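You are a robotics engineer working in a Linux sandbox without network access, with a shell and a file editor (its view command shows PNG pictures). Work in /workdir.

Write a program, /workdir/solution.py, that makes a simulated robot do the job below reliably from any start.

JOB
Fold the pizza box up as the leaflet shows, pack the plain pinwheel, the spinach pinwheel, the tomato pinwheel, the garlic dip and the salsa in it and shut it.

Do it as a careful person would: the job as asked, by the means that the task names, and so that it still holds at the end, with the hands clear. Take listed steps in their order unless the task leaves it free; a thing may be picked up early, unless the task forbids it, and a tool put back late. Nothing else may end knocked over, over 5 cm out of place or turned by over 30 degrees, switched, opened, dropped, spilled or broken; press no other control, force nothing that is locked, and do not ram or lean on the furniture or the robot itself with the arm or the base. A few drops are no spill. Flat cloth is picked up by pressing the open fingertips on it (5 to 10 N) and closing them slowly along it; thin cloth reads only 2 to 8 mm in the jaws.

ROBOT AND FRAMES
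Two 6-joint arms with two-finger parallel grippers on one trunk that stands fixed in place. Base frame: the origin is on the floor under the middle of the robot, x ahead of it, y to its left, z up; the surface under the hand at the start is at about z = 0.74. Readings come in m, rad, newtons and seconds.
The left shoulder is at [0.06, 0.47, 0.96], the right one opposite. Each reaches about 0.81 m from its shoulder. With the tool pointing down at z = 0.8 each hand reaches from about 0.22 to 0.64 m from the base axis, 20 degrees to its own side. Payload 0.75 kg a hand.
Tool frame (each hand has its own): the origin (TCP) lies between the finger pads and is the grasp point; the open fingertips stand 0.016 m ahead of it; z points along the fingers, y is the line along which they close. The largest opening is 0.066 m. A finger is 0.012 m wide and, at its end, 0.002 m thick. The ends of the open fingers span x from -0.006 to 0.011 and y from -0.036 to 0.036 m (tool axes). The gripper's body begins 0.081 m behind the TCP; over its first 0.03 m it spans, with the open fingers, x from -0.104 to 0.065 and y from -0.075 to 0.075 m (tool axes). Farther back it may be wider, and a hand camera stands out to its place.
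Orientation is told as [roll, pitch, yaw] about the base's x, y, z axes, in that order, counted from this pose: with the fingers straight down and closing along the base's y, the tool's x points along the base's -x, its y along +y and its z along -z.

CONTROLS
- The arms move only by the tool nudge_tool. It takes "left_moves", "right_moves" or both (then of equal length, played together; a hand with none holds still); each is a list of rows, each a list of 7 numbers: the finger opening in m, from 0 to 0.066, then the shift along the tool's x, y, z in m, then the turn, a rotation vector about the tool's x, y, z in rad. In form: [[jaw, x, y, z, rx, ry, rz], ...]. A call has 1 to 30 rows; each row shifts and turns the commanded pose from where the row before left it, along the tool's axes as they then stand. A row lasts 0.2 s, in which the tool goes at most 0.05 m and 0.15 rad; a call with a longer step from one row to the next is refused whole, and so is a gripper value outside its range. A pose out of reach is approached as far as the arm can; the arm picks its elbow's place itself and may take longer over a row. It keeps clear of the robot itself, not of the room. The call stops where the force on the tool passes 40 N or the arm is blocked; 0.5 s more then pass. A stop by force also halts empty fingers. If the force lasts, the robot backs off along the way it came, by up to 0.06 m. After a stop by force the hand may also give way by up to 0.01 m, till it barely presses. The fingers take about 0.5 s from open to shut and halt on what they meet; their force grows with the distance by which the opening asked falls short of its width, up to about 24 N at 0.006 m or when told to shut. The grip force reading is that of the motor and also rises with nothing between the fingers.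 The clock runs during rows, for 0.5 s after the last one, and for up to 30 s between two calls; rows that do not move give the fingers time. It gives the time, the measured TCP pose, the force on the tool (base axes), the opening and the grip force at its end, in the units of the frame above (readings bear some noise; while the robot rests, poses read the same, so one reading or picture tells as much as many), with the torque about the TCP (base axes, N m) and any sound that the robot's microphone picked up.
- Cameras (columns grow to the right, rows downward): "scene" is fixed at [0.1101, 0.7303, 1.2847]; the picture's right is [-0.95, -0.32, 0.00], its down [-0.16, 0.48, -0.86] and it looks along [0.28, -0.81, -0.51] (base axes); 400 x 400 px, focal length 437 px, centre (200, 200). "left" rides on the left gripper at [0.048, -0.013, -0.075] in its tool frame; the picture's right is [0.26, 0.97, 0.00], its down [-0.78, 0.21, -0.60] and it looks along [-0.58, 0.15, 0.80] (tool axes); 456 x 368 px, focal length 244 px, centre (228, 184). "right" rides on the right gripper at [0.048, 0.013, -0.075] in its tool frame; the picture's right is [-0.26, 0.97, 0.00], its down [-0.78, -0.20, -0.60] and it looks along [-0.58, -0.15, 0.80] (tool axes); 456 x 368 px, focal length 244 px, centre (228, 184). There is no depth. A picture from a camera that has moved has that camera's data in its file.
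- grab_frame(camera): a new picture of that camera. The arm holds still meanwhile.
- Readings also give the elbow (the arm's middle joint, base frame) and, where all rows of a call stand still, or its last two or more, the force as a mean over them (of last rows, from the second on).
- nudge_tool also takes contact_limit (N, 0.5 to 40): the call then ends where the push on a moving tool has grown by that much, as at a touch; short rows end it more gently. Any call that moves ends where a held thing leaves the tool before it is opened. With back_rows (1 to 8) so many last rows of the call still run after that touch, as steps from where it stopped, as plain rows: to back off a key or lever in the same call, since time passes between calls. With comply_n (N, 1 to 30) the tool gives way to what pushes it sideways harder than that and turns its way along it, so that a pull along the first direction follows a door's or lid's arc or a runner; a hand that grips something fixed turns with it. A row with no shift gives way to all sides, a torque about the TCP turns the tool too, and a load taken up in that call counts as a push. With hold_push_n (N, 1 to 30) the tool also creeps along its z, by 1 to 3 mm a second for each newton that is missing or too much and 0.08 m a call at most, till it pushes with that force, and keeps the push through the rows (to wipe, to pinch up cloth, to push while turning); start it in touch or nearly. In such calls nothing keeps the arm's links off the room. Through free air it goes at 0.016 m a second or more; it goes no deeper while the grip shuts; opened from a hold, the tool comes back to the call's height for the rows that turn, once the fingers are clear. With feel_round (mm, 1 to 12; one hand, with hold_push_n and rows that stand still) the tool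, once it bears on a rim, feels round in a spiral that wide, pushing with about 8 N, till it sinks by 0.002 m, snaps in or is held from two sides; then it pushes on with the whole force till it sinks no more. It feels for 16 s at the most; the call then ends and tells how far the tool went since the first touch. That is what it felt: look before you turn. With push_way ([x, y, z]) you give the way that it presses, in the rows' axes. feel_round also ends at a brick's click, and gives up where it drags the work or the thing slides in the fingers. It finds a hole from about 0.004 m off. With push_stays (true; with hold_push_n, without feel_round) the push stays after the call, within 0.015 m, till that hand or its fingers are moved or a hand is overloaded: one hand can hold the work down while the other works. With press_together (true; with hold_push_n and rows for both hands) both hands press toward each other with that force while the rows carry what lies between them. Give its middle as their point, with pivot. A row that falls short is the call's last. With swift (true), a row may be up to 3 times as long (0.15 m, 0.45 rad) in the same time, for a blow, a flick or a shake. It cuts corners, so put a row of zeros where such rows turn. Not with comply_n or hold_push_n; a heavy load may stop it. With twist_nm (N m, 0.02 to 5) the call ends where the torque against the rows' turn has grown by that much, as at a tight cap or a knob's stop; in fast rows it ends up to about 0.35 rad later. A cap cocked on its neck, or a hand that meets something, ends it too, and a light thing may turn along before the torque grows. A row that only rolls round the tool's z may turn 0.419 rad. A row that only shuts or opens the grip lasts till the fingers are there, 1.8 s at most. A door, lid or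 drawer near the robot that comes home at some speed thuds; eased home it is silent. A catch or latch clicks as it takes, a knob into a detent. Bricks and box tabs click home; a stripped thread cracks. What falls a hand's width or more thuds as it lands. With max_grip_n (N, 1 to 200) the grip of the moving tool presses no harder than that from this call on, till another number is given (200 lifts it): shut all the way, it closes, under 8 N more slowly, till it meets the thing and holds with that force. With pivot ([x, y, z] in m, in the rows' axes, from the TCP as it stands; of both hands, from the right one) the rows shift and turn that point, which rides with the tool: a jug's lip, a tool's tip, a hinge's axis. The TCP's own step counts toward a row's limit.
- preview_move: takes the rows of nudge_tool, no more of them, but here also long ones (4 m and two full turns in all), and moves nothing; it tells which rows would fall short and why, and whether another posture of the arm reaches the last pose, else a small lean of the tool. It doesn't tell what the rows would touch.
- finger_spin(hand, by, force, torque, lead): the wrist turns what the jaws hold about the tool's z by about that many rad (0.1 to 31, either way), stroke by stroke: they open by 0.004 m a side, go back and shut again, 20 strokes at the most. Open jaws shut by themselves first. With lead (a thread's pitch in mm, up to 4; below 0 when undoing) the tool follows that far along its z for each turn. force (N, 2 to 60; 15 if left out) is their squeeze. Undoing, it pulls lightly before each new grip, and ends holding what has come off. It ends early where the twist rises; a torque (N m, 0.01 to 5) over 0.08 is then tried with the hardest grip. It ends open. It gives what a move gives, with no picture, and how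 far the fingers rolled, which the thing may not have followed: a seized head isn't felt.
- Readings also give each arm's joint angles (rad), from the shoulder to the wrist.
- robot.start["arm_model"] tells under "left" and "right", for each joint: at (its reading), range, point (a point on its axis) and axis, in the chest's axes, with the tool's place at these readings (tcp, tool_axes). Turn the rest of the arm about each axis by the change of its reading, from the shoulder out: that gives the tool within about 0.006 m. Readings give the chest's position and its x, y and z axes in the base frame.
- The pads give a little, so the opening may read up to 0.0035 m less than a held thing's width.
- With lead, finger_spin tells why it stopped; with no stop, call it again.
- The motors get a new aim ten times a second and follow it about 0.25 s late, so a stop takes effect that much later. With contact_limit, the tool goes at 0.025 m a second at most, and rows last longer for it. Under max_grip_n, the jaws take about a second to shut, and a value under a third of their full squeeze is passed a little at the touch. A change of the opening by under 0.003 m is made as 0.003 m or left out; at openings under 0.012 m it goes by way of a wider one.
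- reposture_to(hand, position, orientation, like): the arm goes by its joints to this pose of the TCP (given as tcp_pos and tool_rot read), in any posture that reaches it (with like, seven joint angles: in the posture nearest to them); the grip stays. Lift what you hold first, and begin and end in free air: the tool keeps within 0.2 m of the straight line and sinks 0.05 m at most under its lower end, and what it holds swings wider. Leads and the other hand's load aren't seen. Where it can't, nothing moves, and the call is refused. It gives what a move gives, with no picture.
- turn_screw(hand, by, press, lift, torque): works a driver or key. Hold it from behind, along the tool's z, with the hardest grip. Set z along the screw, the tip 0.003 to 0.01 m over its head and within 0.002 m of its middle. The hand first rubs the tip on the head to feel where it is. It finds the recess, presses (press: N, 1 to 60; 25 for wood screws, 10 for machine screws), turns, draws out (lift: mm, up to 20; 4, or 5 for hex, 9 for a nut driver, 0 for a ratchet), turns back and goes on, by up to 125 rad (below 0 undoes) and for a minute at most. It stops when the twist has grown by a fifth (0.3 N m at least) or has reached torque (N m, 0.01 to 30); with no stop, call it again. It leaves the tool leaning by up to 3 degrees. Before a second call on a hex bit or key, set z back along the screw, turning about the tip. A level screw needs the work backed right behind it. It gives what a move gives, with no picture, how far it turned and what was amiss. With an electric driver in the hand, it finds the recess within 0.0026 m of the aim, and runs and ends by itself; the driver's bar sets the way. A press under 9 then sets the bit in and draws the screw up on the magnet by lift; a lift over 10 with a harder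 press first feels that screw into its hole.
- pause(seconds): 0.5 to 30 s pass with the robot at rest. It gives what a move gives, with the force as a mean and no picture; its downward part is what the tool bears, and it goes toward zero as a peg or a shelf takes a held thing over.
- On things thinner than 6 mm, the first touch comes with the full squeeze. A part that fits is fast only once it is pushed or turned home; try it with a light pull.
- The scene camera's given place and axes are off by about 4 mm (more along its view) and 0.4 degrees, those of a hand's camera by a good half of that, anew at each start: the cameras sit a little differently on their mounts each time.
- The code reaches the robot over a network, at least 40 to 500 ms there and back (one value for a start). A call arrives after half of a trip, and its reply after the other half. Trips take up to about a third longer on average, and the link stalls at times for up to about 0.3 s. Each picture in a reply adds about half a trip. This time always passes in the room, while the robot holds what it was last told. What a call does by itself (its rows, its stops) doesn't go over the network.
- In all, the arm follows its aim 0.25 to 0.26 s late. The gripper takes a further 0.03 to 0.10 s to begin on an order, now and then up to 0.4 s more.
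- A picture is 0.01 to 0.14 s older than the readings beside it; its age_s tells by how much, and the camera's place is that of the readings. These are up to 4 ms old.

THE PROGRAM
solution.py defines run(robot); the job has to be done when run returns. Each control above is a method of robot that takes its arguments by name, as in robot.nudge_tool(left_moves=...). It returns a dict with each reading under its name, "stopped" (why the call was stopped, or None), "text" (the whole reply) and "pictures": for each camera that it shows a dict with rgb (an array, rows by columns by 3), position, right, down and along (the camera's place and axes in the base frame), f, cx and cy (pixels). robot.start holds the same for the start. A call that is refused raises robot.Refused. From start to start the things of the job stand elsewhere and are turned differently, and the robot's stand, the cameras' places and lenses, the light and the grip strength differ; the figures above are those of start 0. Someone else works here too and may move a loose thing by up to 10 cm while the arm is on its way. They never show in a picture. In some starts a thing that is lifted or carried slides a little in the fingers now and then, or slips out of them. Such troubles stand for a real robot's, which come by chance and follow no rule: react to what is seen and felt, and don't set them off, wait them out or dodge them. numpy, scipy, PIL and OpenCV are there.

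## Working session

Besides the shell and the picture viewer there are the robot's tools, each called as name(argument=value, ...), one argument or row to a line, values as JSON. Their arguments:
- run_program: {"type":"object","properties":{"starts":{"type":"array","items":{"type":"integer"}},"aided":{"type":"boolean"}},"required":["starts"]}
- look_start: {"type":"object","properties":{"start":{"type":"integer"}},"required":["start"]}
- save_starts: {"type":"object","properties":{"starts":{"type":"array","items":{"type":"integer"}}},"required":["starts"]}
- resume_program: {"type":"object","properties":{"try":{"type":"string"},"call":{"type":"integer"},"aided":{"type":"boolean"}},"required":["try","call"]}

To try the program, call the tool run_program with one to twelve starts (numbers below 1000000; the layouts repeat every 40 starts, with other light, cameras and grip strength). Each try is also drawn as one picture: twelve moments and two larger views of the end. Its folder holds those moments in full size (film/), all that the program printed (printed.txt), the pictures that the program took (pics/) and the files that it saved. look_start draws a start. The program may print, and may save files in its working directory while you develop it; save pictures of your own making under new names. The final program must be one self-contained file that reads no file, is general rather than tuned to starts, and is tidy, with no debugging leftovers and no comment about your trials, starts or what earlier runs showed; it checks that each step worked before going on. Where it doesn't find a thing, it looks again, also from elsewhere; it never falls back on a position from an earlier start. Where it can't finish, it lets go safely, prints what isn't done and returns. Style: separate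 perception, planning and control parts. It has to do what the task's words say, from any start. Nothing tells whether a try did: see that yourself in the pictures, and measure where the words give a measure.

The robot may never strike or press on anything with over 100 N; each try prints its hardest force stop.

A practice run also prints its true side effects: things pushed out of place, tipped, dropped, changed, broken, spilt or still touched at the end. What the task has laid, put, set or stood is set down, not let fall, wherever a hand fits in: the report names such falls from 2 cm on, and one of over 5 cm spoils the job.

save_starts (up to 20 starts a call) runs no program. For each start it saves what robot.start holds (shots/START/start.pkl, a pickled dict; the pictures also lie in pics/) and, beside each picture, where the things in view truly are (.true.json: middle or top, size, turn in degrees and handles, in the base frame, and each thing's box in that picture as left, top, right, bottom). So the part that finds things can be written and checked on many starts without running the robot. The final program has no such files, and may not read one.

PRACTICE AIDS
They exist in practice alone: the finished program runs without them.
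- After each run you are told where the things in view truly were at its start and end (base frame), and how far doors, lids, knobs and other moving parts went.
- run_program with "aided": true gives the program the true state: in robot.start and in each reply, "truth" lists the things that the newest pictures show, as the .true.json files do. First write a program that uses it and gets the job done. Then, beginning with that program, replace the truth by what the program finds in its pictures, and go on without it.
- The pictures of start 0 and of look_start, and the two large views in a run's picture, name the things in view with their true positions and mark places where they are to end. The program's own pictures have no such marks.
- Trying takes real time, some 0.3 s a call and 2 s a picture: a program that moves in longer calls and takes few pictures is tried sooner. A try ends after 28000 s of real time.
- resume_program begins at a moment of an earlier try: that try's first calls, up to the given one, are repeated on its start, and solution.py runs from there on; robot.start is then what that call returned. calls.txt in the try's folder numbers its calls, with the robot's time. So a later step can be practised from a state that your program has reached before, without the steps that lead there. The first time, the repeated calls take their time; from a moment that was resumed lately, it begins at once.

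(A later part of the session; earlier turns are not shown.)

```bash
cd /workdir && cat src/f_job.py
```

```text
# ======================================================================================
# THE JOB
# ======================================================================================

GENTLE_GRIP = 4                  # newtons, well under what dents food
PACKING_PLACE = 0.375, -0.1, 0   # where both hands reach the box best once its walls stand
STANDING = 76                    # degrees from which a wing or the flap finds its way into the box


class Hands(Workplace):
    """Carries out actions on the box."""

    holding = None

    def approach(self, option, hand):
        """Brings a hand to the start of its moves, and returns them as planned after a last look from there."""
        arm = self.arms[hand]
        for attempt in range(3):
            plan = option(self.box)
            misses = self.tracker.misses(hand, plan.contact, plan.panel)
            if self.tracker.doubt(misses) > 2.5:
                self.study(arm, [plan.contact], misses, 1.5, tries=2)
                plan = option(self.box)
            self.go(arm, plan.start.pose, plan.start.jaw)
            if self.box_is_elsewhere(arm):
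                raise Trouble("the box is not where it was")
            fresh = option(self.box)
            sure = self.tracker.doubt(misses) < 2.5 + attempt
            if sure and np.linalg.norm((fresh.contact - plan.contact)[:3, 3]) < 0.012:
                return fresh
        raise Trouble("the box does not keep its place")

    @contextmanager
    def doing(self, action, slip, creases, or_else=()):
        """Gets the hands ready for an action, and afterwards frees them and takes over its expected result."""
        spare, option, hold = self.room.choose(action, self.box)
        if spare < TOO_TIGHT:
            raise Trouble("there is no room for the hands")
        arm = self.arms[option(self.box).hand]
        other = self.arms[OTHER[arm.hand]]
        self.park(arm if hold else other)
        try:
            if hold:
                self.holding = self.approach(hold, other.hand)
                self.lead(other, self.holding["near"])
            plan = self.approach(option, arm.hand)
            try:
                yield arm, plan
                self.lead(arm, plan["leave"], max_grip_n=200)
            except Trouble:
                slip = max(slip, 15)
                self.back_off(arm)
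                raise
            finally:
                unchanged = {name: angle for name, angle in self.box.angles.items() if abs(plan.result.angles[name] - angle) > 22}
                self.tracker.expect(plan.result, slip, creases, or_else or unchanged)
        finally:
            self.end_hold()

    def end_hold(self):
        holding, self.holding = self.holding, None
        if holding:
            self.arms[holding.hand].follow(holding["leave"])

    @staticmethod
    def lead(arm, way, **options):
        if not arm.follow(way, **options):
            raise Trouble(f"the {arm.hand} hand was stopped")

    def back_off(self, arm):
        arm.move(jaw=max(arm.width + 14, 24), max_grip_n=200)
        arm.move(arm.aim @ shift(z=-50))

    def pinch(self, arm, plan):
        self.lead(arm, plan["near"])
        arm.grip()
        if arm.width < 0.9:
            raise Trouble("the fingers missed the card")

    def lift(self, name):
        with self.doing(lifting(name), 6, {name: 9}) as (arm, plan):
            self.lead(arm, plan["near"])
            arm.settle(1.2 if self.box.angles[name] < 5 else 3)
            self.lead(arm, plan["press"])
            self.lead(arm, plan["shut"], max_grip_n=5 if "ear" in name else 8)
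            self.lead(arm, plan["work"])

    def squeeze(self, name):
        with self.doing(squeezing(name), 8, {name: 10, name.replace("side", "back ear"): 6}) as (arm, plan):
            self.lead(arm, plan["near"])
            self.lead(arm, plan["shut"], max_grip_n=200)
            arm.grip()
            self.lead(arm, plan["work"])

    def handle(self, action, creases, seconds=0.0, slip=9, or_else=()):
        with self.doing(action, slip, creases, or_else) as (arm, plan):
            self.pinch(arm, plan)
            self.lead(arm, plan["work"])
            if seconds:
                arm.wait(seconds)
            self.lead(arm, plan["back"])

    def tip_forward(self):
        with self.doing(tipping_forward(), 8, {"front wall": 8, "wall top": 2, "inner wall": 2}) as (arm, plan):
            self.pinch(arm, plan)
            self.lead(arm, plan["work"])
            arm.wait(10)
            half = len(plan["back"]) // 2
            self.lead(arm, plan["back"][:half])
            self.end_hold()
            self.lead(arm, plan["back"][half:])

    def roll(self):
        sprung = {"front wall": 55, "wall top": 40, "inner wall": 25}
        with self.doing(rolling_over(), 4, {"front wall": 1.5}, sprung) as (arm, plan):
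            self.lead(arm, plan["near"])
            arm.insist(plan["work"], 6)
            if arm.insist(plan["press"], 14)[2] < -6:
                raise Trouble("the ears do not give way")
            arm.insist(plan["curl"], 8)
            for step in plan["sink"] + plan["shut"]:
                self.lead(arm, [step])
            arm.grip()
            if arm.width > 11:
                raise Trouble("the inner wall does not go home")

    def press(self, action, seconds, creases=()):
        """Presses on the box, and tells how many millimetres above their aim the fingertips have stayed."""
        with self.doing(action, 2, creases) as (arm, plan):
            self.lead(arm, plan["near"])
            arm.wait(seconds)
            return (arm.pose - plan.contact)[2, 3] / MM

    def push_lid(self):
        with self.doing(pushing_lid(), 5, {"back wall": 7, "lid": 6}) as (arm, plan):
            self.lead(arm, plan["near"] + plan["work"])
            arm.wait(10)
            self.lead(arm, plan["back"])

    def push_lid_shut(self):
        """The lid is pushed over till it hovers above the front wall, the flap is tucked in, and the lid is pressed home."""
        with self.doing(pushing_lid(shut=True), 5, {"back wall": 3, "lid": 3, "flap": 3}, {"back wall": 80, "lid": 65}) as (arm, plan):
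            self.lead(arm, plan["near"] + plan["work"])
            self.lead(self.left, self.holding["work"], pace=0.4)
            self.lead(arm, plan["enter"])
            self.lead(self.left, self.holding["ease"])
            self.lead(arm, plan["sink"])
            self.end_hold()
            self.lead(arm, plan["home"])
            arm.wait(5)

    def ferry(self, name):
        """Takes one of the goods to a free spot in the box and sets it down there."""
        arm = self.left
        taking, put = self._come_to(name)
        self.lead(arm, taking["near"][:-1])
        arm.settle(2)
        try:
            self.lead(arm, taking["near"][-1:], pace=0.5)
            arm.grip(GENTLE_GRIP)
            self._feel_for(name)
            self.lead(arm, taking["leave"], pace=0.6)
            self._feel_for(name)
            self.go(arm, put(self.box).start.pose)
            self._feel_for(name)
            if self.box_is_elsewhere(arm):
                raise Trouble("the box is not where it was")
            putting = put(self.box)
            self.lead(arm, putting["near"], pace=0.5)
            self._feel_for(name)
        except Trouble:
            self._put_back(taking)
            raise
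        self.goods[name] = apply(putting.contact, HELD * MM) * [1, 1, 0] + Z * (TABLE + CARD * MM)
        self._let_go(putting["leave"])

    def _come_to(self, name):
        """Brings the open hand up to one of the goods and sees that it is still there: (plan to take it, way to put it)."""
        for _ in range(5):
            foot, others = self.goods[name], [place for other, place in self.goods.items() if other != name]
            take, put = ferrying(self.room, foot, others, self.tray, self.box)
            self.go(self.left, take(foot, self.box).start.pose)
            if name not in self.spot(foot, 0.13):
                self.seek(name, foot)
            elif np.linalg.norm(self.goods[name] - foot) < 0.012:
                return take(self.goods[name], self.box), put
        raise Trouble(f"the {name} does not keep its place")

    def _feel_for(self, name):
        self.left.loaded = 2 * RADIUS - 8 < self.left.width < 2 * RADIUS + 4
        if not self.left.loaded:
            raise Trouble(f"the {name} is not in the fingers")

    def _put_back(self, taking):
        arm = self.left
        if arm.loaded:
            with suppress(Trouble):
                self.go(arm, taking["leave"][0].pose)
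            arm.move(shift(z=(taking.contact - arm.aim)[2, 3] / MM) @ arm.aim, pace=0.5)
        self._let_go([Step(arm.aim, 58), Step(shift(z=50) @ arm.aim)])

    def _let_go(self, way):
        self.left.loaded = False
        self.lead(self.left, way[:1] * 3)
        self.lead(self.left, way[1:], max_grip_n=200)

    def shove(self, action):
        with self.doing(action, 15, {}) as (arm, plan):
            self.lead(arm, plan["near"])
            self.lead(arm, plan["work"], pace=0.7)

    def make_room(self, needs, liked):
        """Moves the box if the hands lack room for the coming actions, given as (action, crease angles)
        with the next one first; True if it did."""
        spares = [self.room.choose(action, self.box.bent(angles))[0] for action, angles in needs]
        if min(spares) > ENOUGH:
            return False
        for moving, move in ((carrying, partial(self.handle, creases={})), (dragging, self.shove)):
            if moving(self.box, self.box.floor).options:
                spare, place = self.room.place_for(needs, liked, self.box, partial(moving, self.box))
                if spare > max(min(spares) + 3, TOO_TIGHT) or spare > TOO_TIGHT > spares[0]:
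                    move(moving(self.box, place))
                    return True
            if spares[0] > 0:
                break
        return False


class Job(Hands):
    """The leaflet's steps. Each looks at what the box is like and does the next thing, till its goal is seen to be met."""

    tried, in_order, lid_pressed = frozenset(), False, False

    def achieve(self, step, creases, tries, goal):
        for attempt in range(tries):
            try:
                if attempt and creases:
                    self.check(self.right, creases)
                if step():
                    return
            except Trouble as trouble:
                print(f"{goal}: {trouble}; trying again")
        raise Trouble(f"could not {goal}")

    def raise_sides(self):
        def ease(side):
            ear = side + " back ear"
            return min(self.room.choose(lifting(ear), self.box)[0], self.room.choose(tilting(side), self.box.bent({ear: 20}))[0], 5)

        for side in sorted(SIDES, key=ease, reverse=True):
            self.achieve(partial(self._raise_side, side), [side + " side", side + " back ear"], 24, f"fold the {side} side up")

    def _raise_side(self, side):
        wall, ear = side + " side", side + " back ear"
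        angle = self.box.angles[wall]
        if angle > 79:
            return True
        stages = [(lifting(ear), {}), (tilting(side), {ear: 20}), (lifting(wall), {wall: 20}),
                  (squeezing(wall), {wall: 32}), (overbending(wall), {wall: 62})]
        stage = 4 if angle > 48 else 3 if angle > 28 else 2 if angle > 12 else int(self.box.angles[ear] > 12)
        if self.make_room([(stages[stage][0], {})] + stages[stage + 1:], (0.37 - 0.02 * SIDES[side], -0.2, 0)):
            return False
        if stage in (0, 2):
            self.lift(wall if stage else ear)
        elif stage == 1:
            self.handle(tilting(side), {wall: 8, ear: 5}, 8)
        elif stage == 3:
            self.squeeze(wall)
        else:
            self.handle(overbending(wall), {wall: 5, ear: 14, side + " front ear": 5}, 12)

    def turn_ears_in(self, end):
        for side in SIDES:
            self.achieve(partial(self._turn_ear_in, side, end), [f"{side} {end} ear"], 8, f"turn the {side} {end} ear in")

    def _turn_ear_in(self, side, end):
        ear = f"{side} {end} ear"
        if self.box.angles[ear] > 72:
            return True
        ears = [f"{side} {end} ear" for side in SIDES]
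        liked = (0.36, -0.22, 0) if end == "front" else PACKING_PLACE
        if not self.make_room([(rolling(name), {}) for name in ears if self.box.angles[name] <= 72], liked):
            self.handle(rolling(ear), {ear: 6}, 10 if end == "front" else 4)

    def roll_front_wall(self):
        self.achieve(self._roll_front_wall, ["front wall", "inner wall"], 8, "roll the front wall over")

    def _roll_front_wall(self):
        angles = self.box.angles
        if self.clicks >= 2 or angles["front wall"] > 84 and angles["wall top"] + angles["inner wall"] > 160:
            for u in (0, 45, -45):
                if self.clicks < 2:
                    self.press(seating_tabs(u), 1)
            if self.clicks:
                self.tracker.lock({**ROLLED, **UPRIGHT})
            return self.clicks > 0
        flat = angles["front wall"] < 14
        needs = [(tipping_forward(), {}), (rolling_over(), {"front wall": 25})] if flat else [(rolling_over(), {})]
        if not self.make_room(needs, (0.38, -0.15, 0)):
            return self.tip_forward() if flat else self.roll()

    def raise_lid_flaps(self):
        self.achieve(self._raise_lid, ["back wall", "lid"], 5, "lift the lid off the table")
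        for name in ("far wing", "near wing", "flap"):
            self.achieve(partial(self._raise_lid_part, name), [name], 7, f"fold the {name} up")

    def _lid_needs(self, raised):
        angles, needs = self.box.angles, []
        for wing in (side + " wing" for side in SIDES):
            if angles[wing] < 45:
                needs += [(raising_wing(wing), raised), (overbending(wing), {**raised, wing: 60})]
            elif angles[wing] <= STANDING:
                needs += [(overbending(wing), raised)]
        wings_up = {**raised, "far wing": 84, "near wing": 84}
        return needs + [(raising_flap(), wings_up), (pushing_lid(), {**wings_up, "flap": 84})] + self._packing_needs()

    @staticmethod
    def _packing_needs():
        opened = {"back wall": 41, "lid": 10, "flap": 84, "far wing": 84, "near wing": 84}
        return [(setting_down(SPOTS[0]), opened), (setting_down(SPOTS[-1]), opened), (pushing_lid(shut=True), opened)]

    def _raise_lid(self):
        if self.box.angles["back wall"] + self.box.angles["lid"] > 21:
            return True
        if not self.make_room([(tipping_back(), {})] + self._lid_needs({"back wall": 28}), PACKING_PLACE):
            self.handle(tipping_back(), {"back wall": 10, "lid": 8}, 10)

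    def _raise_lid_part(self, name):
        angle = self.box.angles[name]
        if angle > STANDING:
            return True
        needs = self._lid_needs({})
        if not self.make_room(needs, PACKING_PLACE):
            self.handle(needs[0][0], {name: 8, "back wall": 3, "lid": 3}, 1 if "wing" in name and angle < 45 else 10)

    def raise_back_wall(self):
        self.achieve(self._raise_back_wall, ["back wall", "lid"], 5, "fold the back wall up")

    def _raise_back_wall(self):
        if self.box.angles["back wall"] > 35:
            return True
        if not self.make_room([(pushing_lid(), {})], PACKING_PLACE):
            self.push_lid()

    def pack(self):
        self.achieve(lambda: not self.make_room(self._packing_needs(), PACKING_PLACE), ["back wall"], 5, "make room for packing")
        self.park(self.right)
        self.achieve(self._pack_next, (), 20, "pack the five things")

    def _pack_next(self):
        if not self.in_order:
            with suppress(Trouble):
                self.find_tray(self.tray[:3, 3])
            self.spot(self.tray[:3, 3], 0.2)
        if not self.in_order and self.tried:
            self.find_box(self.left)
            self.look_at(self.left, self.box.floor[:3, 3], (0.22, 0.34))
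            self.spot(self.box.floor[:3, 3], 0.2)
        waiting = [name for name in GOODS if not (name in self.tried and name in self.goods and self.in_box(self.goods[name]))]
        if not waiting:
            return True
        name, self.in_order = waiting[0], False
        if name in self.tried or name not in self.goods:
            self.seek(name, self.goods.get(name, self.tray[:3, 3]))
        self.tried |= {name}
        self.ferry(name)
        self.seek(name, self.box.floor[:3, 3])
        self.in_order = True

    def shut(self):
        self.achieve(self._shut, ["back wall", "lid"], 10, "shut the lid")

    def _shut(self):
        slope, pressed, self.lid_pressed = self.box.angles["back wall"] + self.box.angles["lid"], self.lid_pressed, False
        if pressed and slope > 177:
            return True
        if slope > 168:
            self.lid_pressed = self.press(pressing_lid(), 10, {"back wall": 3, "lid": 4}) < 10
        elif not self.make_room([(pushing_lid(shut=True), {})], PACKING_PLACE):
            self.push_lid_shut()

    def clear_hands(self):
        for arm in (self.left, self.right):
            try:
                self.park(arm)
            except Trouble:
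                with suppress(Trouble):
                    self.back_off(arm)


def run(robot):
    job = Job(robot)
    stages = [("find the blank and the tray", job.survey),
              ("fold the sides up", job.raise_sides),
              ("turn the front ears in", partial(job.turn_ears_in, "front")),
              ("roll the front wall over", job.roll_front_wall),
              ("turn the back ears in", partial(job.turn_ears_in, "back")),
              ("fold the lid's wings and flap up", job.raise_lid_flaps),
              ("fold the back wall up", job.raise_back_wall),
              ("pack the pinwheels and the dips", job.pack),
              ("shut the lid", job.shut)]
    try:
        while stages:
            stages[0][1]()
            print("Done:", stages.pop(0)[0])
    except Trouble as trouble:
        print(f"Stopped: {trouble}. Not done: {'; '.join(name for name, _ in stages)}.")
    finally:
        job.clear_hands()
```

```bash
cd /workdir && cat src/a_model.py src/c_plan2.py
```

```text
"""Fold a pizza box from its flat blank, pack five things in it and shut it.

Parts of this file: models (arm, gripper, box), perception, control, planning, and the job.
Poses are 4 x 4 matrices in metres; a hand's pose is that of the point midway between its
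fingertips. Places on the box are given in millimetres and angles in degrees.
"""
import itertools
import re
from collections import namedtuple
from contextlib import contextmanager, suppress
from functools import partial

import cv2
import numpy as np
from scipy.optimize import linear_sum_assignment
from scipy.sparse.csgraph import dijkstra
from scipy.spatial.transform import Rotation

# ======================================================================================
# MODELS
# ======================================================================================

MM = 0.001
TABLE = 0.74
X, Y, Z = np.eye(3)


def pose(rotation=np.eye(3), position=(0, 0, 0)):
    T = np.zeros((4, 4))
    T[:3, :3], T[:3, 3], T[3, 3] = rotation, position, 1
    return T


def shift(x=0.0, y=0.0, z=0.0):
    """A translation given in millimetres."""
    return pose(position=(x * MM, y * MM, z * MM))


def spin(vector):
    """The rotation matrix of a rotation vector."""
    return cv2.Rodrigues(np.asarray(vector, float))[0]


def turn(axis, degrees):
    return pose(spin(axis * np.radians(degrees)))


def rotation_vector(R):
    return Rotation.from_matrix(R[:3, :3]).as_rotvec()


def inverse(T):
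    return pose(T[:3, :3].T, -T[:3, :3].T @ T[:3, 3])


def apply(T, points):
    return np.asarray(points) @ T[:3, :3].T + T[:3, 3]


def blend(A, B, k):
    return pose(A[:3, :3] @ spin(k * rotation_vector(A[:3, :3].T @ B[:3, :3])),
                A[:3, 3] + k * (B[:3, 3] - A[:3, 3]))


def steps(first, last, most):
    """Values from just after `first` to `last`, at most `most` apart."""
    return np.linspace(first, last, max(1, int(np.ceil(abs(last - first) / most))) + 1)[1:]


# ---- the arms ------------------------------------------------------------------------

SIGN = {"left": -1, "right": 1}
OTHER = {"left": "right", "right": "left"}
SHOULDER = {"left": np.array([0.06, 0.47, 0.96]), "right": np.array([0.06, -0.47, 0.96])}
UPPER_ARM, FOREARM, HAND = np.array([0.05955, 0.0, 0.3]), 0.3, 0.2157
JOINT_RANGE = np.array([[-3.05, -1.815, 0.035, -3.05, -1.83, -3.05], [3.05, 1.222, 3.107, 3.05, 2.2, 3.05]])
WRIST_TO_TOOL = np.array([[0, 0, 1], [0, 1, 0], [-1, 0, 0.0]])
DOWN = pose(np.diag([-1.0, 1.0, -1.0]))
TIP_TO_TCP = shift(z=-16)
OPEN = 66.0


def read_pose(reply, hand):
    """A hand's pose as the robot reads it."""
    turned = Rotation.from_euler("xyz", reply[hand + "_tool_rot"]).as_matrix()
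    return pose(turned, reply[hand + "_tcp_pos"]) @ DOWN @ inverse(TIP_TO_TCP)


def arm_chain(hand, q):
    """The hand's pose, the joints' axes and a point on each axis."""
    s, shoulder = SIGN[hand], SHOULDER[hand]
    waist = spin(Z * s * q[0])
    elbow = shoulder + waist @ spin(Y * q[1]) @ UPPER_ARM
    fore = waist @ spin(Y * (q[1] + q[2] - np.pi / 2))
    wrist = elbow + fore[:, 0] * FOREARM
    rolled = fore @ spin(X * s * q[3])
    last = rolled @ spin(Y * q[4]) @ spin(X * s * q[5])
    axes = np.array([s * Z, waist[:, 1], waist[:, 1], s * fore[:, 0], rolled[:, 1], s * last[:, 0]])
    points = np.array([shoulder, shoulder, elbow, elbow, wrist, wrist])
    return pose(last @ WRIST_TO_TOOL, wrist + last[:, 0] * HAND), axes, points


def arm_joints(hand, T, like=None):
    """The joint angles for a hand pose, elbow up; None if it is too far.
    With `like`, the wrist takes the posture nearest to those angles."""
    s = SIGN[hand]
    w = T[:3, 3] - T[:3, 2] * HAND - SHOULDER[hand]
    upper, far = np.linalg.norm(UPPER_ARM), np.linalg.norm(w)
    if not 0.02 < far < upper + FOREARM - 1e-4:
        return None
    yaw, bend = np.arctan2(w[1], w[0]), np.arctan2(UPPER_ARM[0], UPPER_ARM[2])
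    lift = np.arccos((upper ** 2 + far ** 2 - FOREARM ** 2) / (2 * upper * far))
    q1 = np.pi / 2 - np.arcsin(w[2] / far) - lift - bend
    q2 = np.pi + bend - np.arccos((upper ** 2 + FOREARM ** 2 - far ** 2) / (2 * upper * FOREARM))
    M = (spin(Z * yaw) @ spin(Y * (q1 + q2 - np.pi / 2))).T @ T[:3, :3] @ WRIST_TO_TOOL.T
    q = np.array([s * yaw, q1, q2, s * np.arctan2(M[1, 0], -M[2, 0]),
                  np.arccos(np.clip(M[0, 0], -1, 1)), s * np.arctan2(M[0, 1], M[0, 2])])
    if like is None:
        return q
    both = [like + (p - like + np.pi) % (2 * np.pi) - np.pi for p in (q, other_wrist(q))]
    return min(both, key=lambda p: np.abs(p - like).sum())


def other_wrist(q):
    """The same hand pose with the forearm rolled half a turn."""
    return (q * [1, 1, 1, 1, -1, 1] + [0, 0, 0, np.pi, 0, np.pi] + np.pi) % (2 * np.pi) - np.pi


def joint_margin(q):
    return min((q - JOINT_RANGE[0]).min(), (JOINT_RANGE[1] - q).min())


def gravity_torques(hand, q):
    T, axes, points = arm_chain(hand, q)
    torque = np.zeros(6)
    for mass, centre, joints in ((0.8, (points[1] + points[2]) / 2, 2), (0.6, (points[2] + points[4]) / 2, 4),
                                 (0.8, points[4] + T[:3, 2] * 0.08, 6)):
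        lever = centre - points[:joints]
        torque[:joints] += 9.81 * mass * (axes[:joints, 1] * lever[:, 0] - axes[:joints, 0] * lever[:, 1])
    return torque


# ---- the box -------------------------------------------------------------------------
# The blank's own frame lies in the middle of the floor, halfway through the card:
# u points to the far side, v to the front wall.

CARD = 2.6
SIDES = {"far": 1, "near": -1}


class Panel:
    """A stiff piece of the blank. Its frame sits on its crease: x runs out over the panel,
    y along the crease, and z out of the face that ends up inside the box."""

    def __init__(self, parent, crease, heading, outline):
        self.parent = parent
        self.flat = shift(*crease) @ turn(Z, heading)
        self.outline = apply(inverse(self.flat), np.c_[outline, np.zeros(len(outline))] * MM)
        x, y = self.outline[:, 0], self.outline[:, 1]
        if (x * np.roll(y, -1) - y * np.roll(x, -1)).sum() < 0:
            self.outline = self.outline[::-1]
        self.length = x.max() / MM


def _panels():
    def both(half):
        return half + [(-u, v) for u, v in half[::-1]]

    panels = {
        "floor": Panel(None, (0, 0), 0, both([(96.5, -101.6), (96.5, 101.6)])),
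        "front wall": Panel("floor", (0, 101.6), 90, both([(98, 101.6), (98, 150.5)])),
        "wall top": Panel("front wall", (0, 150.5), 90, both([(96, 150.5), (96, 157.4)])),
        "inner wall": Panel("wall top", (0, 157.4), 90, both(
            [(94.5, 157.4), (92, 203), (71, 203), (68, 206), (37, 206), (34, 203)])),
        "back wall": Panel("floor", (0, -101.6), -90, both([(96.5, -101.6), (96.5, -150.8)])),
        "lid": Panel("back wall", (0, -150.8), -90, both([(92.2, -150.8), (92.2, -343.5)])),
        "flap": Panel("lid", (0, -343.5), -90, both([(86, -343.5), (75, -383.5)])),
    }
    for side, s in SIDES.items():
        def sided(points):
            return [(s * u, v) for u, v in points]

        panels[side + " side"] = Panel("floor", (s * 96.5, 0), 90 - 90 * s, sided(
            [(96.5, -98.2), (145.5, -98.2), (145.5, 98.2), (96.5, 98.2)]))
        panels[side + " front ear"] = Panel(side + " side", (s * 122, 98.2), 90, sided(
            [(100, 98.2), (143.5, 98.2), (143.5, 138), (134, 156.4), (100, 156.4)]))
        panels[side + " back ear"] = Panel(side + " side", (s * 122, -98.2), -90, sided(
            [(100, -98.2), (143.5, -98.2), (143.5, -138), (134, -156.4), (100, -156.4)]))
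        panels[side + " wing"] = Panel("lid", (s * 92.2, -250), 90 - 90 * s, sided(
            [(92.2, -157), (103.5, -161.5), (114, -171.5), (122.3, -185), (131.1, -201), (131.1, -322), (92.2, -337)]))
    return panels


PANELS = _panels()
CREASES = list(PANELS)[1:]
HINGES = {name: inverse(PANELS[PANELS[name].parent].flat) @ PANELS[name].flat for name in CREASES}


def lineage(name):
    """A panel and the panels that carry it."""
    return [name] + lineage(PANELS[name].parent) if name else []


class Box:
    """The place of the box's floor and the angles of its creases."""

    def __init__(self, floor, angles):
        self.floor, self.angles, self._frames = floor, dict(angles), {"floor": floor}

    def bent(self, angles):
        return Box(self.floor, {**self.angles, **angles})

    def placed(self, floor):
        return Box(floor, self.angles)

    def frame(self, name):
        if name not in self._frames:
            self._frames[name] = self.crease(name) @ turn(Y, -self.angles[name])
        return self._frames[name]

    def frames(self):
        return {name: self.frame(name) for name in PANELS}

    def crease(self, name):
        """The frame that a panel would have if it lay flat with the one that carries it."""
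        return self.frame(PANELS[name].parent) @ HINGES[name]


def on_table(x, y, yaw):
    return pose(spin(Z * yaw), (x, y, TABLE + CARD * MM / 2))


# ---- the other things ----------------------------------------------------------------

LEAFLET_LEAN, LEAFLET = turn(Y, 28.6), np.array([0, 415, 301])
TRAY, TRAY_FLOOR, TRAY_RIM = np.array([270, 170, 12]), 4, 9
GOODS = "plain pinwheel", "spinach pinwheel", "tomato pinwheel", "garlic dip", "salsa"
RADIUS, HEIGHT = 24.8, 20      # each of them is such a disc
HELD = np.array([3.5, 0, -6])  # the place in the hand's frame where the pads hold one


# ---- what a hand does to the box -----------------------------------------------------
# Each function here turns some choices and the box as it is into a Plan.

class Plan:
    """One hand's moves for one action, in named parts. `contact` is the hand's pose when it takes
    hold of `panel`, `result` is the box as it should be afterwards, and `close` are solids that
    the fingers may come within a few millimetres of."""

    def __init__(self, hand, panel, contact, result, close=(), **parts):
        self.hand, self.panel, self.contact, self.result, self.parts = hand, panel, contact, result, parts
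        self.close, self.samples = close, []
        jaw = max(step.jaw or 0 for part in parts.values() for step in part)
        for part in parts.values():
            for k, step in enumerate(part):
                jaw = jaw if step.jaw is None else step.jaw
                if k % 4 == 0 or k == len(part) - 1:
                    self.samples.append(step._replace(jaw=jaw))
        self.start = self.samples[0]

    def __getitem__(self, part):
        return self.parts[part]


def sprung_back(angle):
    """The angle that a crease keeps when it has been held at `angle` for some seconds."""
    return float(np.clip(0.64 * (angle - 11.5), 0, 85))


def edge_lift(name, flip, along, box):
    """One finger presses the card down just inside a crease while the other drags the panel's edge up."""
    crease, angle, length = box.crease(name), box.angles[name], PANELS[name].length
    inner = max(-12, length - 62.3)
    width, level = length * np.cos(np.radians(angle)) - inner, -1.8
    first = level if angle < 5 else 1

    def at(up, lean, opening, jaw=None, newtons=0):
        return Step(at_crease(crease, inner, along, up + CARD / 2, 90 + lean, flip, offset=opening / 2),
                    jaw, down(newtons, flip * 10))

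    return Plan("right", name, at(0, level, OPEN).pose, box.bent({name: angle + 12}),
                near=[at(55, level, OPEN, OPEN), at(8 + length * np.sin(np.radians(angle)), level, OPEN)],
                press=[at(4, level, OPEN), at(0, level, OPEN), at(0, level, OPEN, None, 11), at(0, level, OPEN, None, 22)]
                + ([at(0, first, width + 3, width + 3, 22)] if angle >= 5 else []),
                shut=[at(0, first, width, 0, 22)],
                work=[at(0, lean, width, None, 22 - lean / 3.5) for lean in (*steps(first, 12, 2), *steps(12, 42, 3.5))],
                leave=[at(1, 25, OPEN, OPEN), at(35, 17, OPEN)])


def squeeze_up(name, flip, along, box):
    """One finger presses the floor down while the other pushes a slanting wall upright; both then bend it further."""
    crease = box.crease(name)

    def at(up, jaw, newtons=0):
        return Step(at_crease(crease, -10, along, up + CARD / 2, 90, flip, offset=jaw / 2), jaw, down(newtons, flip * jaw / 3))

    def held(angle):
        return Step(shift(z=np.interp(angle, (90, 110), (4, 18))) @ on_panel(crease, angle, 4, along, flip))

    return Plan("right", name, at(0, OPEN).pose, box.bent({name: 57}),
                near=[at(70, OPEN), at(12, OPEN), at(0, OPEN), at(0, OPEN, 10), at(0, OPEN, 20)],
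                shut=[at(0, jaw, 20) for jaw in steps(OPEN, 16, 5)] + [at(1, 16), held(90)._replace(jaw=0)],
                work=[held(angle) for angle in (*steps(90, 132, 4), *steps(132, 90, 7))],
                leave=[at(2, 50), at(70, OPEN)])


Grasp = namedtuple("Grasp", "panel out along flip skew angle", defaults=(0.0, None))
SCOOP = 47
DOUBLE_WALL = 6.9


def handling(grasp, course, box, push=FREE):
    """The right hand pinches a panel, which thereby takes the grasp's angle if it has one, and
    leads the box through the shapes of a course: there, and back to where the card is slack."""
    name, extra = grasp.panel, DOUBLE_WALL * (grasp.panel == "front wall")
    grip = shift(z=extra / 2) @ on_panel(np.eye(4), 0, grasp.out, grasp.along, grasp.flip, grasp.skew)
    held = box if grasp.angle is None else box.bent({name: grasp.angle})
    there, back, result = course(held)
    contact = held.frame(name) @ grip
    if grasp.angle == SCOOP:
        length = PANELS[name].length
        near = [Step(at_crease(box.crease(name), out, grasp.along, up, 50, grasp.flip, grasp.skew, offset=-15), 30)
                for out, up in ((length + 38, 50), (length + 9, 8), (length - 15, 4))] + [Step(contact, 12)]
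        result = result.bent({name: max(box.angles[name], sprung_back(SCOOP))})
    else:
        entry = pose(contact[:3, :3], (box.frame(name) @ grip)[:3, 3])
        near = [Step(entry @ shift(z=-70), 38 + extra, box=box), Step(entry), Step(contact, 15 + extra)]
    there = [Step(shape.frame(name) @ grip, None, push * min(1, k / 3), shape) for k, shape in enumerate(there)]
    back = [Step(shape.frame(name) @ grip, None, push * (1 - k / len(back)), shape) for k, shape in enumerate(back, 1)]
    last = (there + back)[-1].pose
    return Plan("right", name, contact, result, near=near, work=there, back=back,
                leave=[Step(last, 28 + extra), Step(last @ shift(z=-55))])


def morph(box, angles, most=5):
    """The shapes on the way from a box's own angles to some others."""
    widest = max(abs(angle - box.angles[name]) for name, angle in angles.items())
    return [box.bent({name: box.angles[name] + k * (angle - box.angles[name]) for name, angle in angles.items()})
            for k in steps(0, 1, most / max(widest, 1e-6))]


def slide(place, box):
    shapes = [box.placed(blend(box.floor, place, k)) for k in steps(0, 1, 0.1)]
    return shapes, [], shapes[-1]


def bend(tops, box):
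    slack = {name: max(sprung_back(top - 4), min(box.angles[name], top + 11.5)) for name, top in tops.items()}
    return morph(box, tops), morph(box.bent(tops), slack, 8), box.bent(slack)


def tip(name, top, slack, box):
    """The box is tipped up about one of the floor's creases, whose panel stays on the table."""
    crease = box.crease(name)

    def shape(tilt, angle):
        return box.bent({name: angle}).placed(crease @ turn(Y, tilt) @ inverse(crease) @ box.floor)

    return ([shape(tilt, max(tilt, box.angles[name])) for tilt in steps(0, top, 4)],
            [shape(tilt, max(tilt, slack)) for tilt in steps(top, 0, 5)], box.bent({name: slack}))


def hold_down(hand, spot, lean, heading, jaw, box, newtons=21):
    """Both fingertips press on a spot of the box; the hand's back leans to the side `heading` degrees from the box's u."""
    contact = box.floor @ shift(*spot) @ turn(Z, heading + 180) @ turn(Y, -lean) @ DOWN @ shift(x=-8.2 if lean else 0)
    return Plan(hand, "floor", contact, box,
                near=[Step(shift(z=75) @ contact, jaw, box=box), Step(shift(z=12) @ contact), Step(contact, box=box),
                      Step(contact, None, down(newtons / 2)), Step(contact, None, down(newtons))],
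                leave=[Step(contact, None, down(newtons * k)) for k in (0.6, 0.3, 0)]
                + [Step(shift(z=z) @ contact) for z in (3, 7)] + [Step(shift(z=30) @ contact @ shift(z=-60))])


def drag(spot, lean, heading, place, box):
    """Both fingertips press on the card and take it along over the table."""
    hold = hold_down("right", spot, lean, heading, OPEN, box, 16)
    work = [Step(shape.floor @ inverse(box.floor) @ hold.contact, None, down(16), shape) for shape in slide(place, box)[0]]
    return Plan("right", "floor", hold.contact, box.placed(place), near=hold["near"], work=work,
                leave=[Step(work[-1].pose), Step(shift(z=60) @ work[-1].pose)])


ROLLED = {"front wall": 89.5, "wall top": 86, "inner wall": 94}
UPRIGHT = {f"{side} {part}": 89.5 for side in SIDES for part in ("side", "front ear")}


def roll_over(along, flip, skew, box):
    """One finger pushes the front wall up and the inner wall over, presses close to the crease till
    the ears have drawn the sides upright, and takes the inner wall down. The other finger has come to
    lie outside the front wall by then, and both squeeze the tabs along the floor into their slots."""
    crease, (wall0, top0, inner0) = box.crease("front wall"), (box.angles[name] for name in ROLLED)
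    curl0 = top0 + inner0

    def place(x, z, rise, jaw, lean, push):
        return Step(at_crease(crease, x, along, z, rise, flip, lean, offset=jaw / 2), jaw, push)

    def at(wall, curl, out, newtons=0.0, away=0.0):
        bent = max(inner0 + min(13, (curl - curl0) / 2), curl - 95)
        shape = box.bent({"front wall": wall, "wall top": curl - bent, "inner wall": bent})
        inner, heading = inverse(crease) @ shape.frame("inner wall"), wall + curl
        x, _, z = apply(inner, np.array([out, 0, -CARD / 2 - away - np.interp(heading, (90, 150), (7, 2))]) * MM) / MM
        rise = np.interp(heading, (60, 140, 180, 205, 230), (48, 55, 68, 78, 90))
        behind = np.interp(heading, (120, 190, 220), (14, 9, 2.5)) + 49 * np.cos(np.radians(wall))
        jaw = np.clip((behind - x) / np.sin(np.radians(rise)), 4, OPEN)
        level = np.interp(heading, (150, 165, 200, 225), (1, 0, 0.5, 0))
        return place(x, z, rise, jaw, skew * np.interp(heading, (60, 200), (0.3, 1)),
                     pushing(crease[:3, :3] @ inner[:3, 2] * newtons * [level, level, 1], flip * jaw / 2))

    bow = max(20, curl0 + 10)
    rising = [at(wall0 + k * (91 - wall0), curl0 + k * (bow - curl0), 37, 5 * k * k) for k in steps(0, 1, 0.1)]
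    sinking = [place(-36, z, 90, 38, skew, down(newtons, flip * 19)) for z, newtons in ((14, 5), (7, 4), (3.5, 4))]
    shut = [place(2 - jaw, 3.5, 90, jaw, skew, down(2, flip * jaw / 2)) for jaw in steps(38, 9, 4)]
    return Plan("left", "inner wall", at(wall0, curl0, 37).pose, box.bent({**ROLLED, **UPRIGHT}),
                near=[at(wall0, curl0, out, 0, away) for out, away in ((80, 12), (48, 12), (37, 4))] + rising,
                work=[at(91, curl, 37, 5) for curl in steps(bow, max(bow, 62), 11)],
                press=[at(*mark) for mark in ((89, 70, 31, 7), (88, 78, 25, 9), (88, 86, 20, 11), (88, 94, 17, 13),
                                              (88, 100, 16, 15), (89, 104, 16, 15), (89, 104, 16, 15))],
                curl=[at(*mark) for mark in ((89, 108, 22, 11), (89, 114, 28, 9), (89, 122, 33, 8), (89, 135, 37, 7))],
                sink=sinking, shut=shut,
                leave=[Step(shut[-1].pose), Step(shut[-1].pose, 30), Step(shut[-1].pose @ shift(z=-75))])


SHUT = {"back wall": 88.5, "lid": 92.5, "flap": 90, "far wing": 88, "near wing": 88}


def lid_push(shut, across, skew, box):
    """Both fingertips push the lid from behind: first at its far end, then near its crease, so
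    that the back wall is upright before the lid bends over it. To `shut` it, they go on from there."""
    wall, lid = box.angles["back wall"], box.angles["lid"]

    def at(wall, lid, away=0.0, newtons=0.0):
        shape, slope = box.bent({"back wall": wall, "lid": lid}), wall + lid
        out = np.interp(slope, (40, 62, 85, 125, 165), (150, 110, 48, 55, 66))
        rise = np.interp(slope, (35, 62, 90, 130, 168), (8, 22, 42, 56, 62))
        x, _, z = apply(inverse(box.crease("back wall")) @ shape.frame("lid"), np.array([out, 0, -CARD / 2 - away]) * MM) / MM
        hand = at_crease(box.crease("back wall"), x, across, z, rise, 1, skew * np.cos(np.radians(rise))) @ turn(Z, -90)
        push = shape.frame("lid")[:3, 2] * newtons + box.floor[:3, 1] * min(newtons, 3) * 0.3
        return Step(hand @ shift(x=1.3), 50, pushing(push), shape)

    upright, near = max(lid, 20), [Step(at(wall, lid, 12).pose @ shift(z=-50), 50, box=box), at(wall, lid, 12)]
    work = [at(wall + k * (91 - wall), lid + k * (upright - lid), newtons=2 * k) for k in steps(0, 1, 0.07)]
    if shut:
        return Plan("right", "lid", at(wall, lid).pose, box.bent(SHUT), near=near,
                    work=work + [at(90, angle, newtons=np.interp(angle, (30, 70), (2, 4))) for angle in steps(upright, 72, 3)],
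                    enter=[at(90, 77, newtons=5), at(90, 82, newtons=7)], sink=[at(90, 86, newtons=8)],
                    home=[at(90, 90, newtons=9), at(90, 90, newtons=20)],
                    leave=[at(90, 90, newtons=newtons) for newtons in (12, 6, 3, 0, 0)]
                    + [at(90, 90, away) for away in (2, 4, 7, 11, 30)] + [Step(at(90, 90, 70).pose @ shift(z=-40))])
    rest = {"back wall": 41, "lid": max(lid, 10)}
    back = [at(91 + k * (rest["back wall"] - 91), upright + k * (rest["lid"] - upright)) for k in steps(0, 1, 0.1)]
    return Plan("right", "lid", at(wall, lid).pose, box.bent(rest), near=near, work=work, back=back,
                leave=[Step(back[-1].pose @ shift(z=-60))])


CARRY_HEIGHT = 70


def round_disc(foot, heading, lean):
    """The left hand with its pads on either side of a disc; its fingers point `heading` degrees off the way from its shoulder."""
    above = pose(position=foot + Z * (HEIGHT / 2 + 3) * MM)
    return above @ turn(Z, heading) @ pose(leaning("left", foot, lean)[:3, :3]) @ shift(*-HELD)


def walls(box):
    return box_blocks(box, CARD / 2)[1:]


def pick_up(heading, lean, beside, foot, box):
    """The left hand takes a disc from between other things."""
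    contact = round_disc(foot, heading, lean)
    above = shift(z=CARRY_HEIGHT) @ contact
    in_box = np.abs(apply(inverse(box.floor), foot)[:2]).max() < 0.1
    way_in = [above @ shift(z=-25), shift(z=35) @ contact] if in_box else [contact @ shift(z=-70), contact @ shift(z=-25)]
    return Plan("left", "floor", contact, box, beside + walls(box),
                near=[Step(way_in[0], OPEN), Step(way_in[1]), Step(contact)], leave=[Step(above)])


def set_down(spot, heading, lean, beside, box):
    """The left hand lowers the disc that it holds onto a spot of the box's floor."""
    contact = round_disc(apply(box.floor, np.array([*spot, CARD / 2]) * MM), heading, lean)
    above = shift(z=CARRY_HEIGHT) @ contact
    return Plan("left", "floor", contact, box, beside + walls(box),
                near=[Step(above), Step(shift(z=30) @ contact), Step(contact)], leave=[Step(contact, 58), Step(above)])


def flap_tuck(across, lean, box):
    """The left fingertips keep the box from sliding away, and later push the flap in over the front wall."""
    def at(v, z, newtons=0.0):
        hand = box.floor @ shift(across, v, z) @ turn(Z, -90) @ turn(Y, -lean) @ DOWN @ shift(x=1.3)
        return Step(hand, 44, pushing(-box.floor[:3, 1] * newtons))

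    return Plan("left", "floor", at(88, 61).pose, box,
                near=[at(160, 95), at(114, 42), at(105, 40)],
                work=[at(115, 42), at(115, 61), at(102, 61), at(93, 61, 1), at(85, 61, 2)],
                ease=[at(93, 61, 1)], leave=[at(118, 64), at(165, 105)])
```

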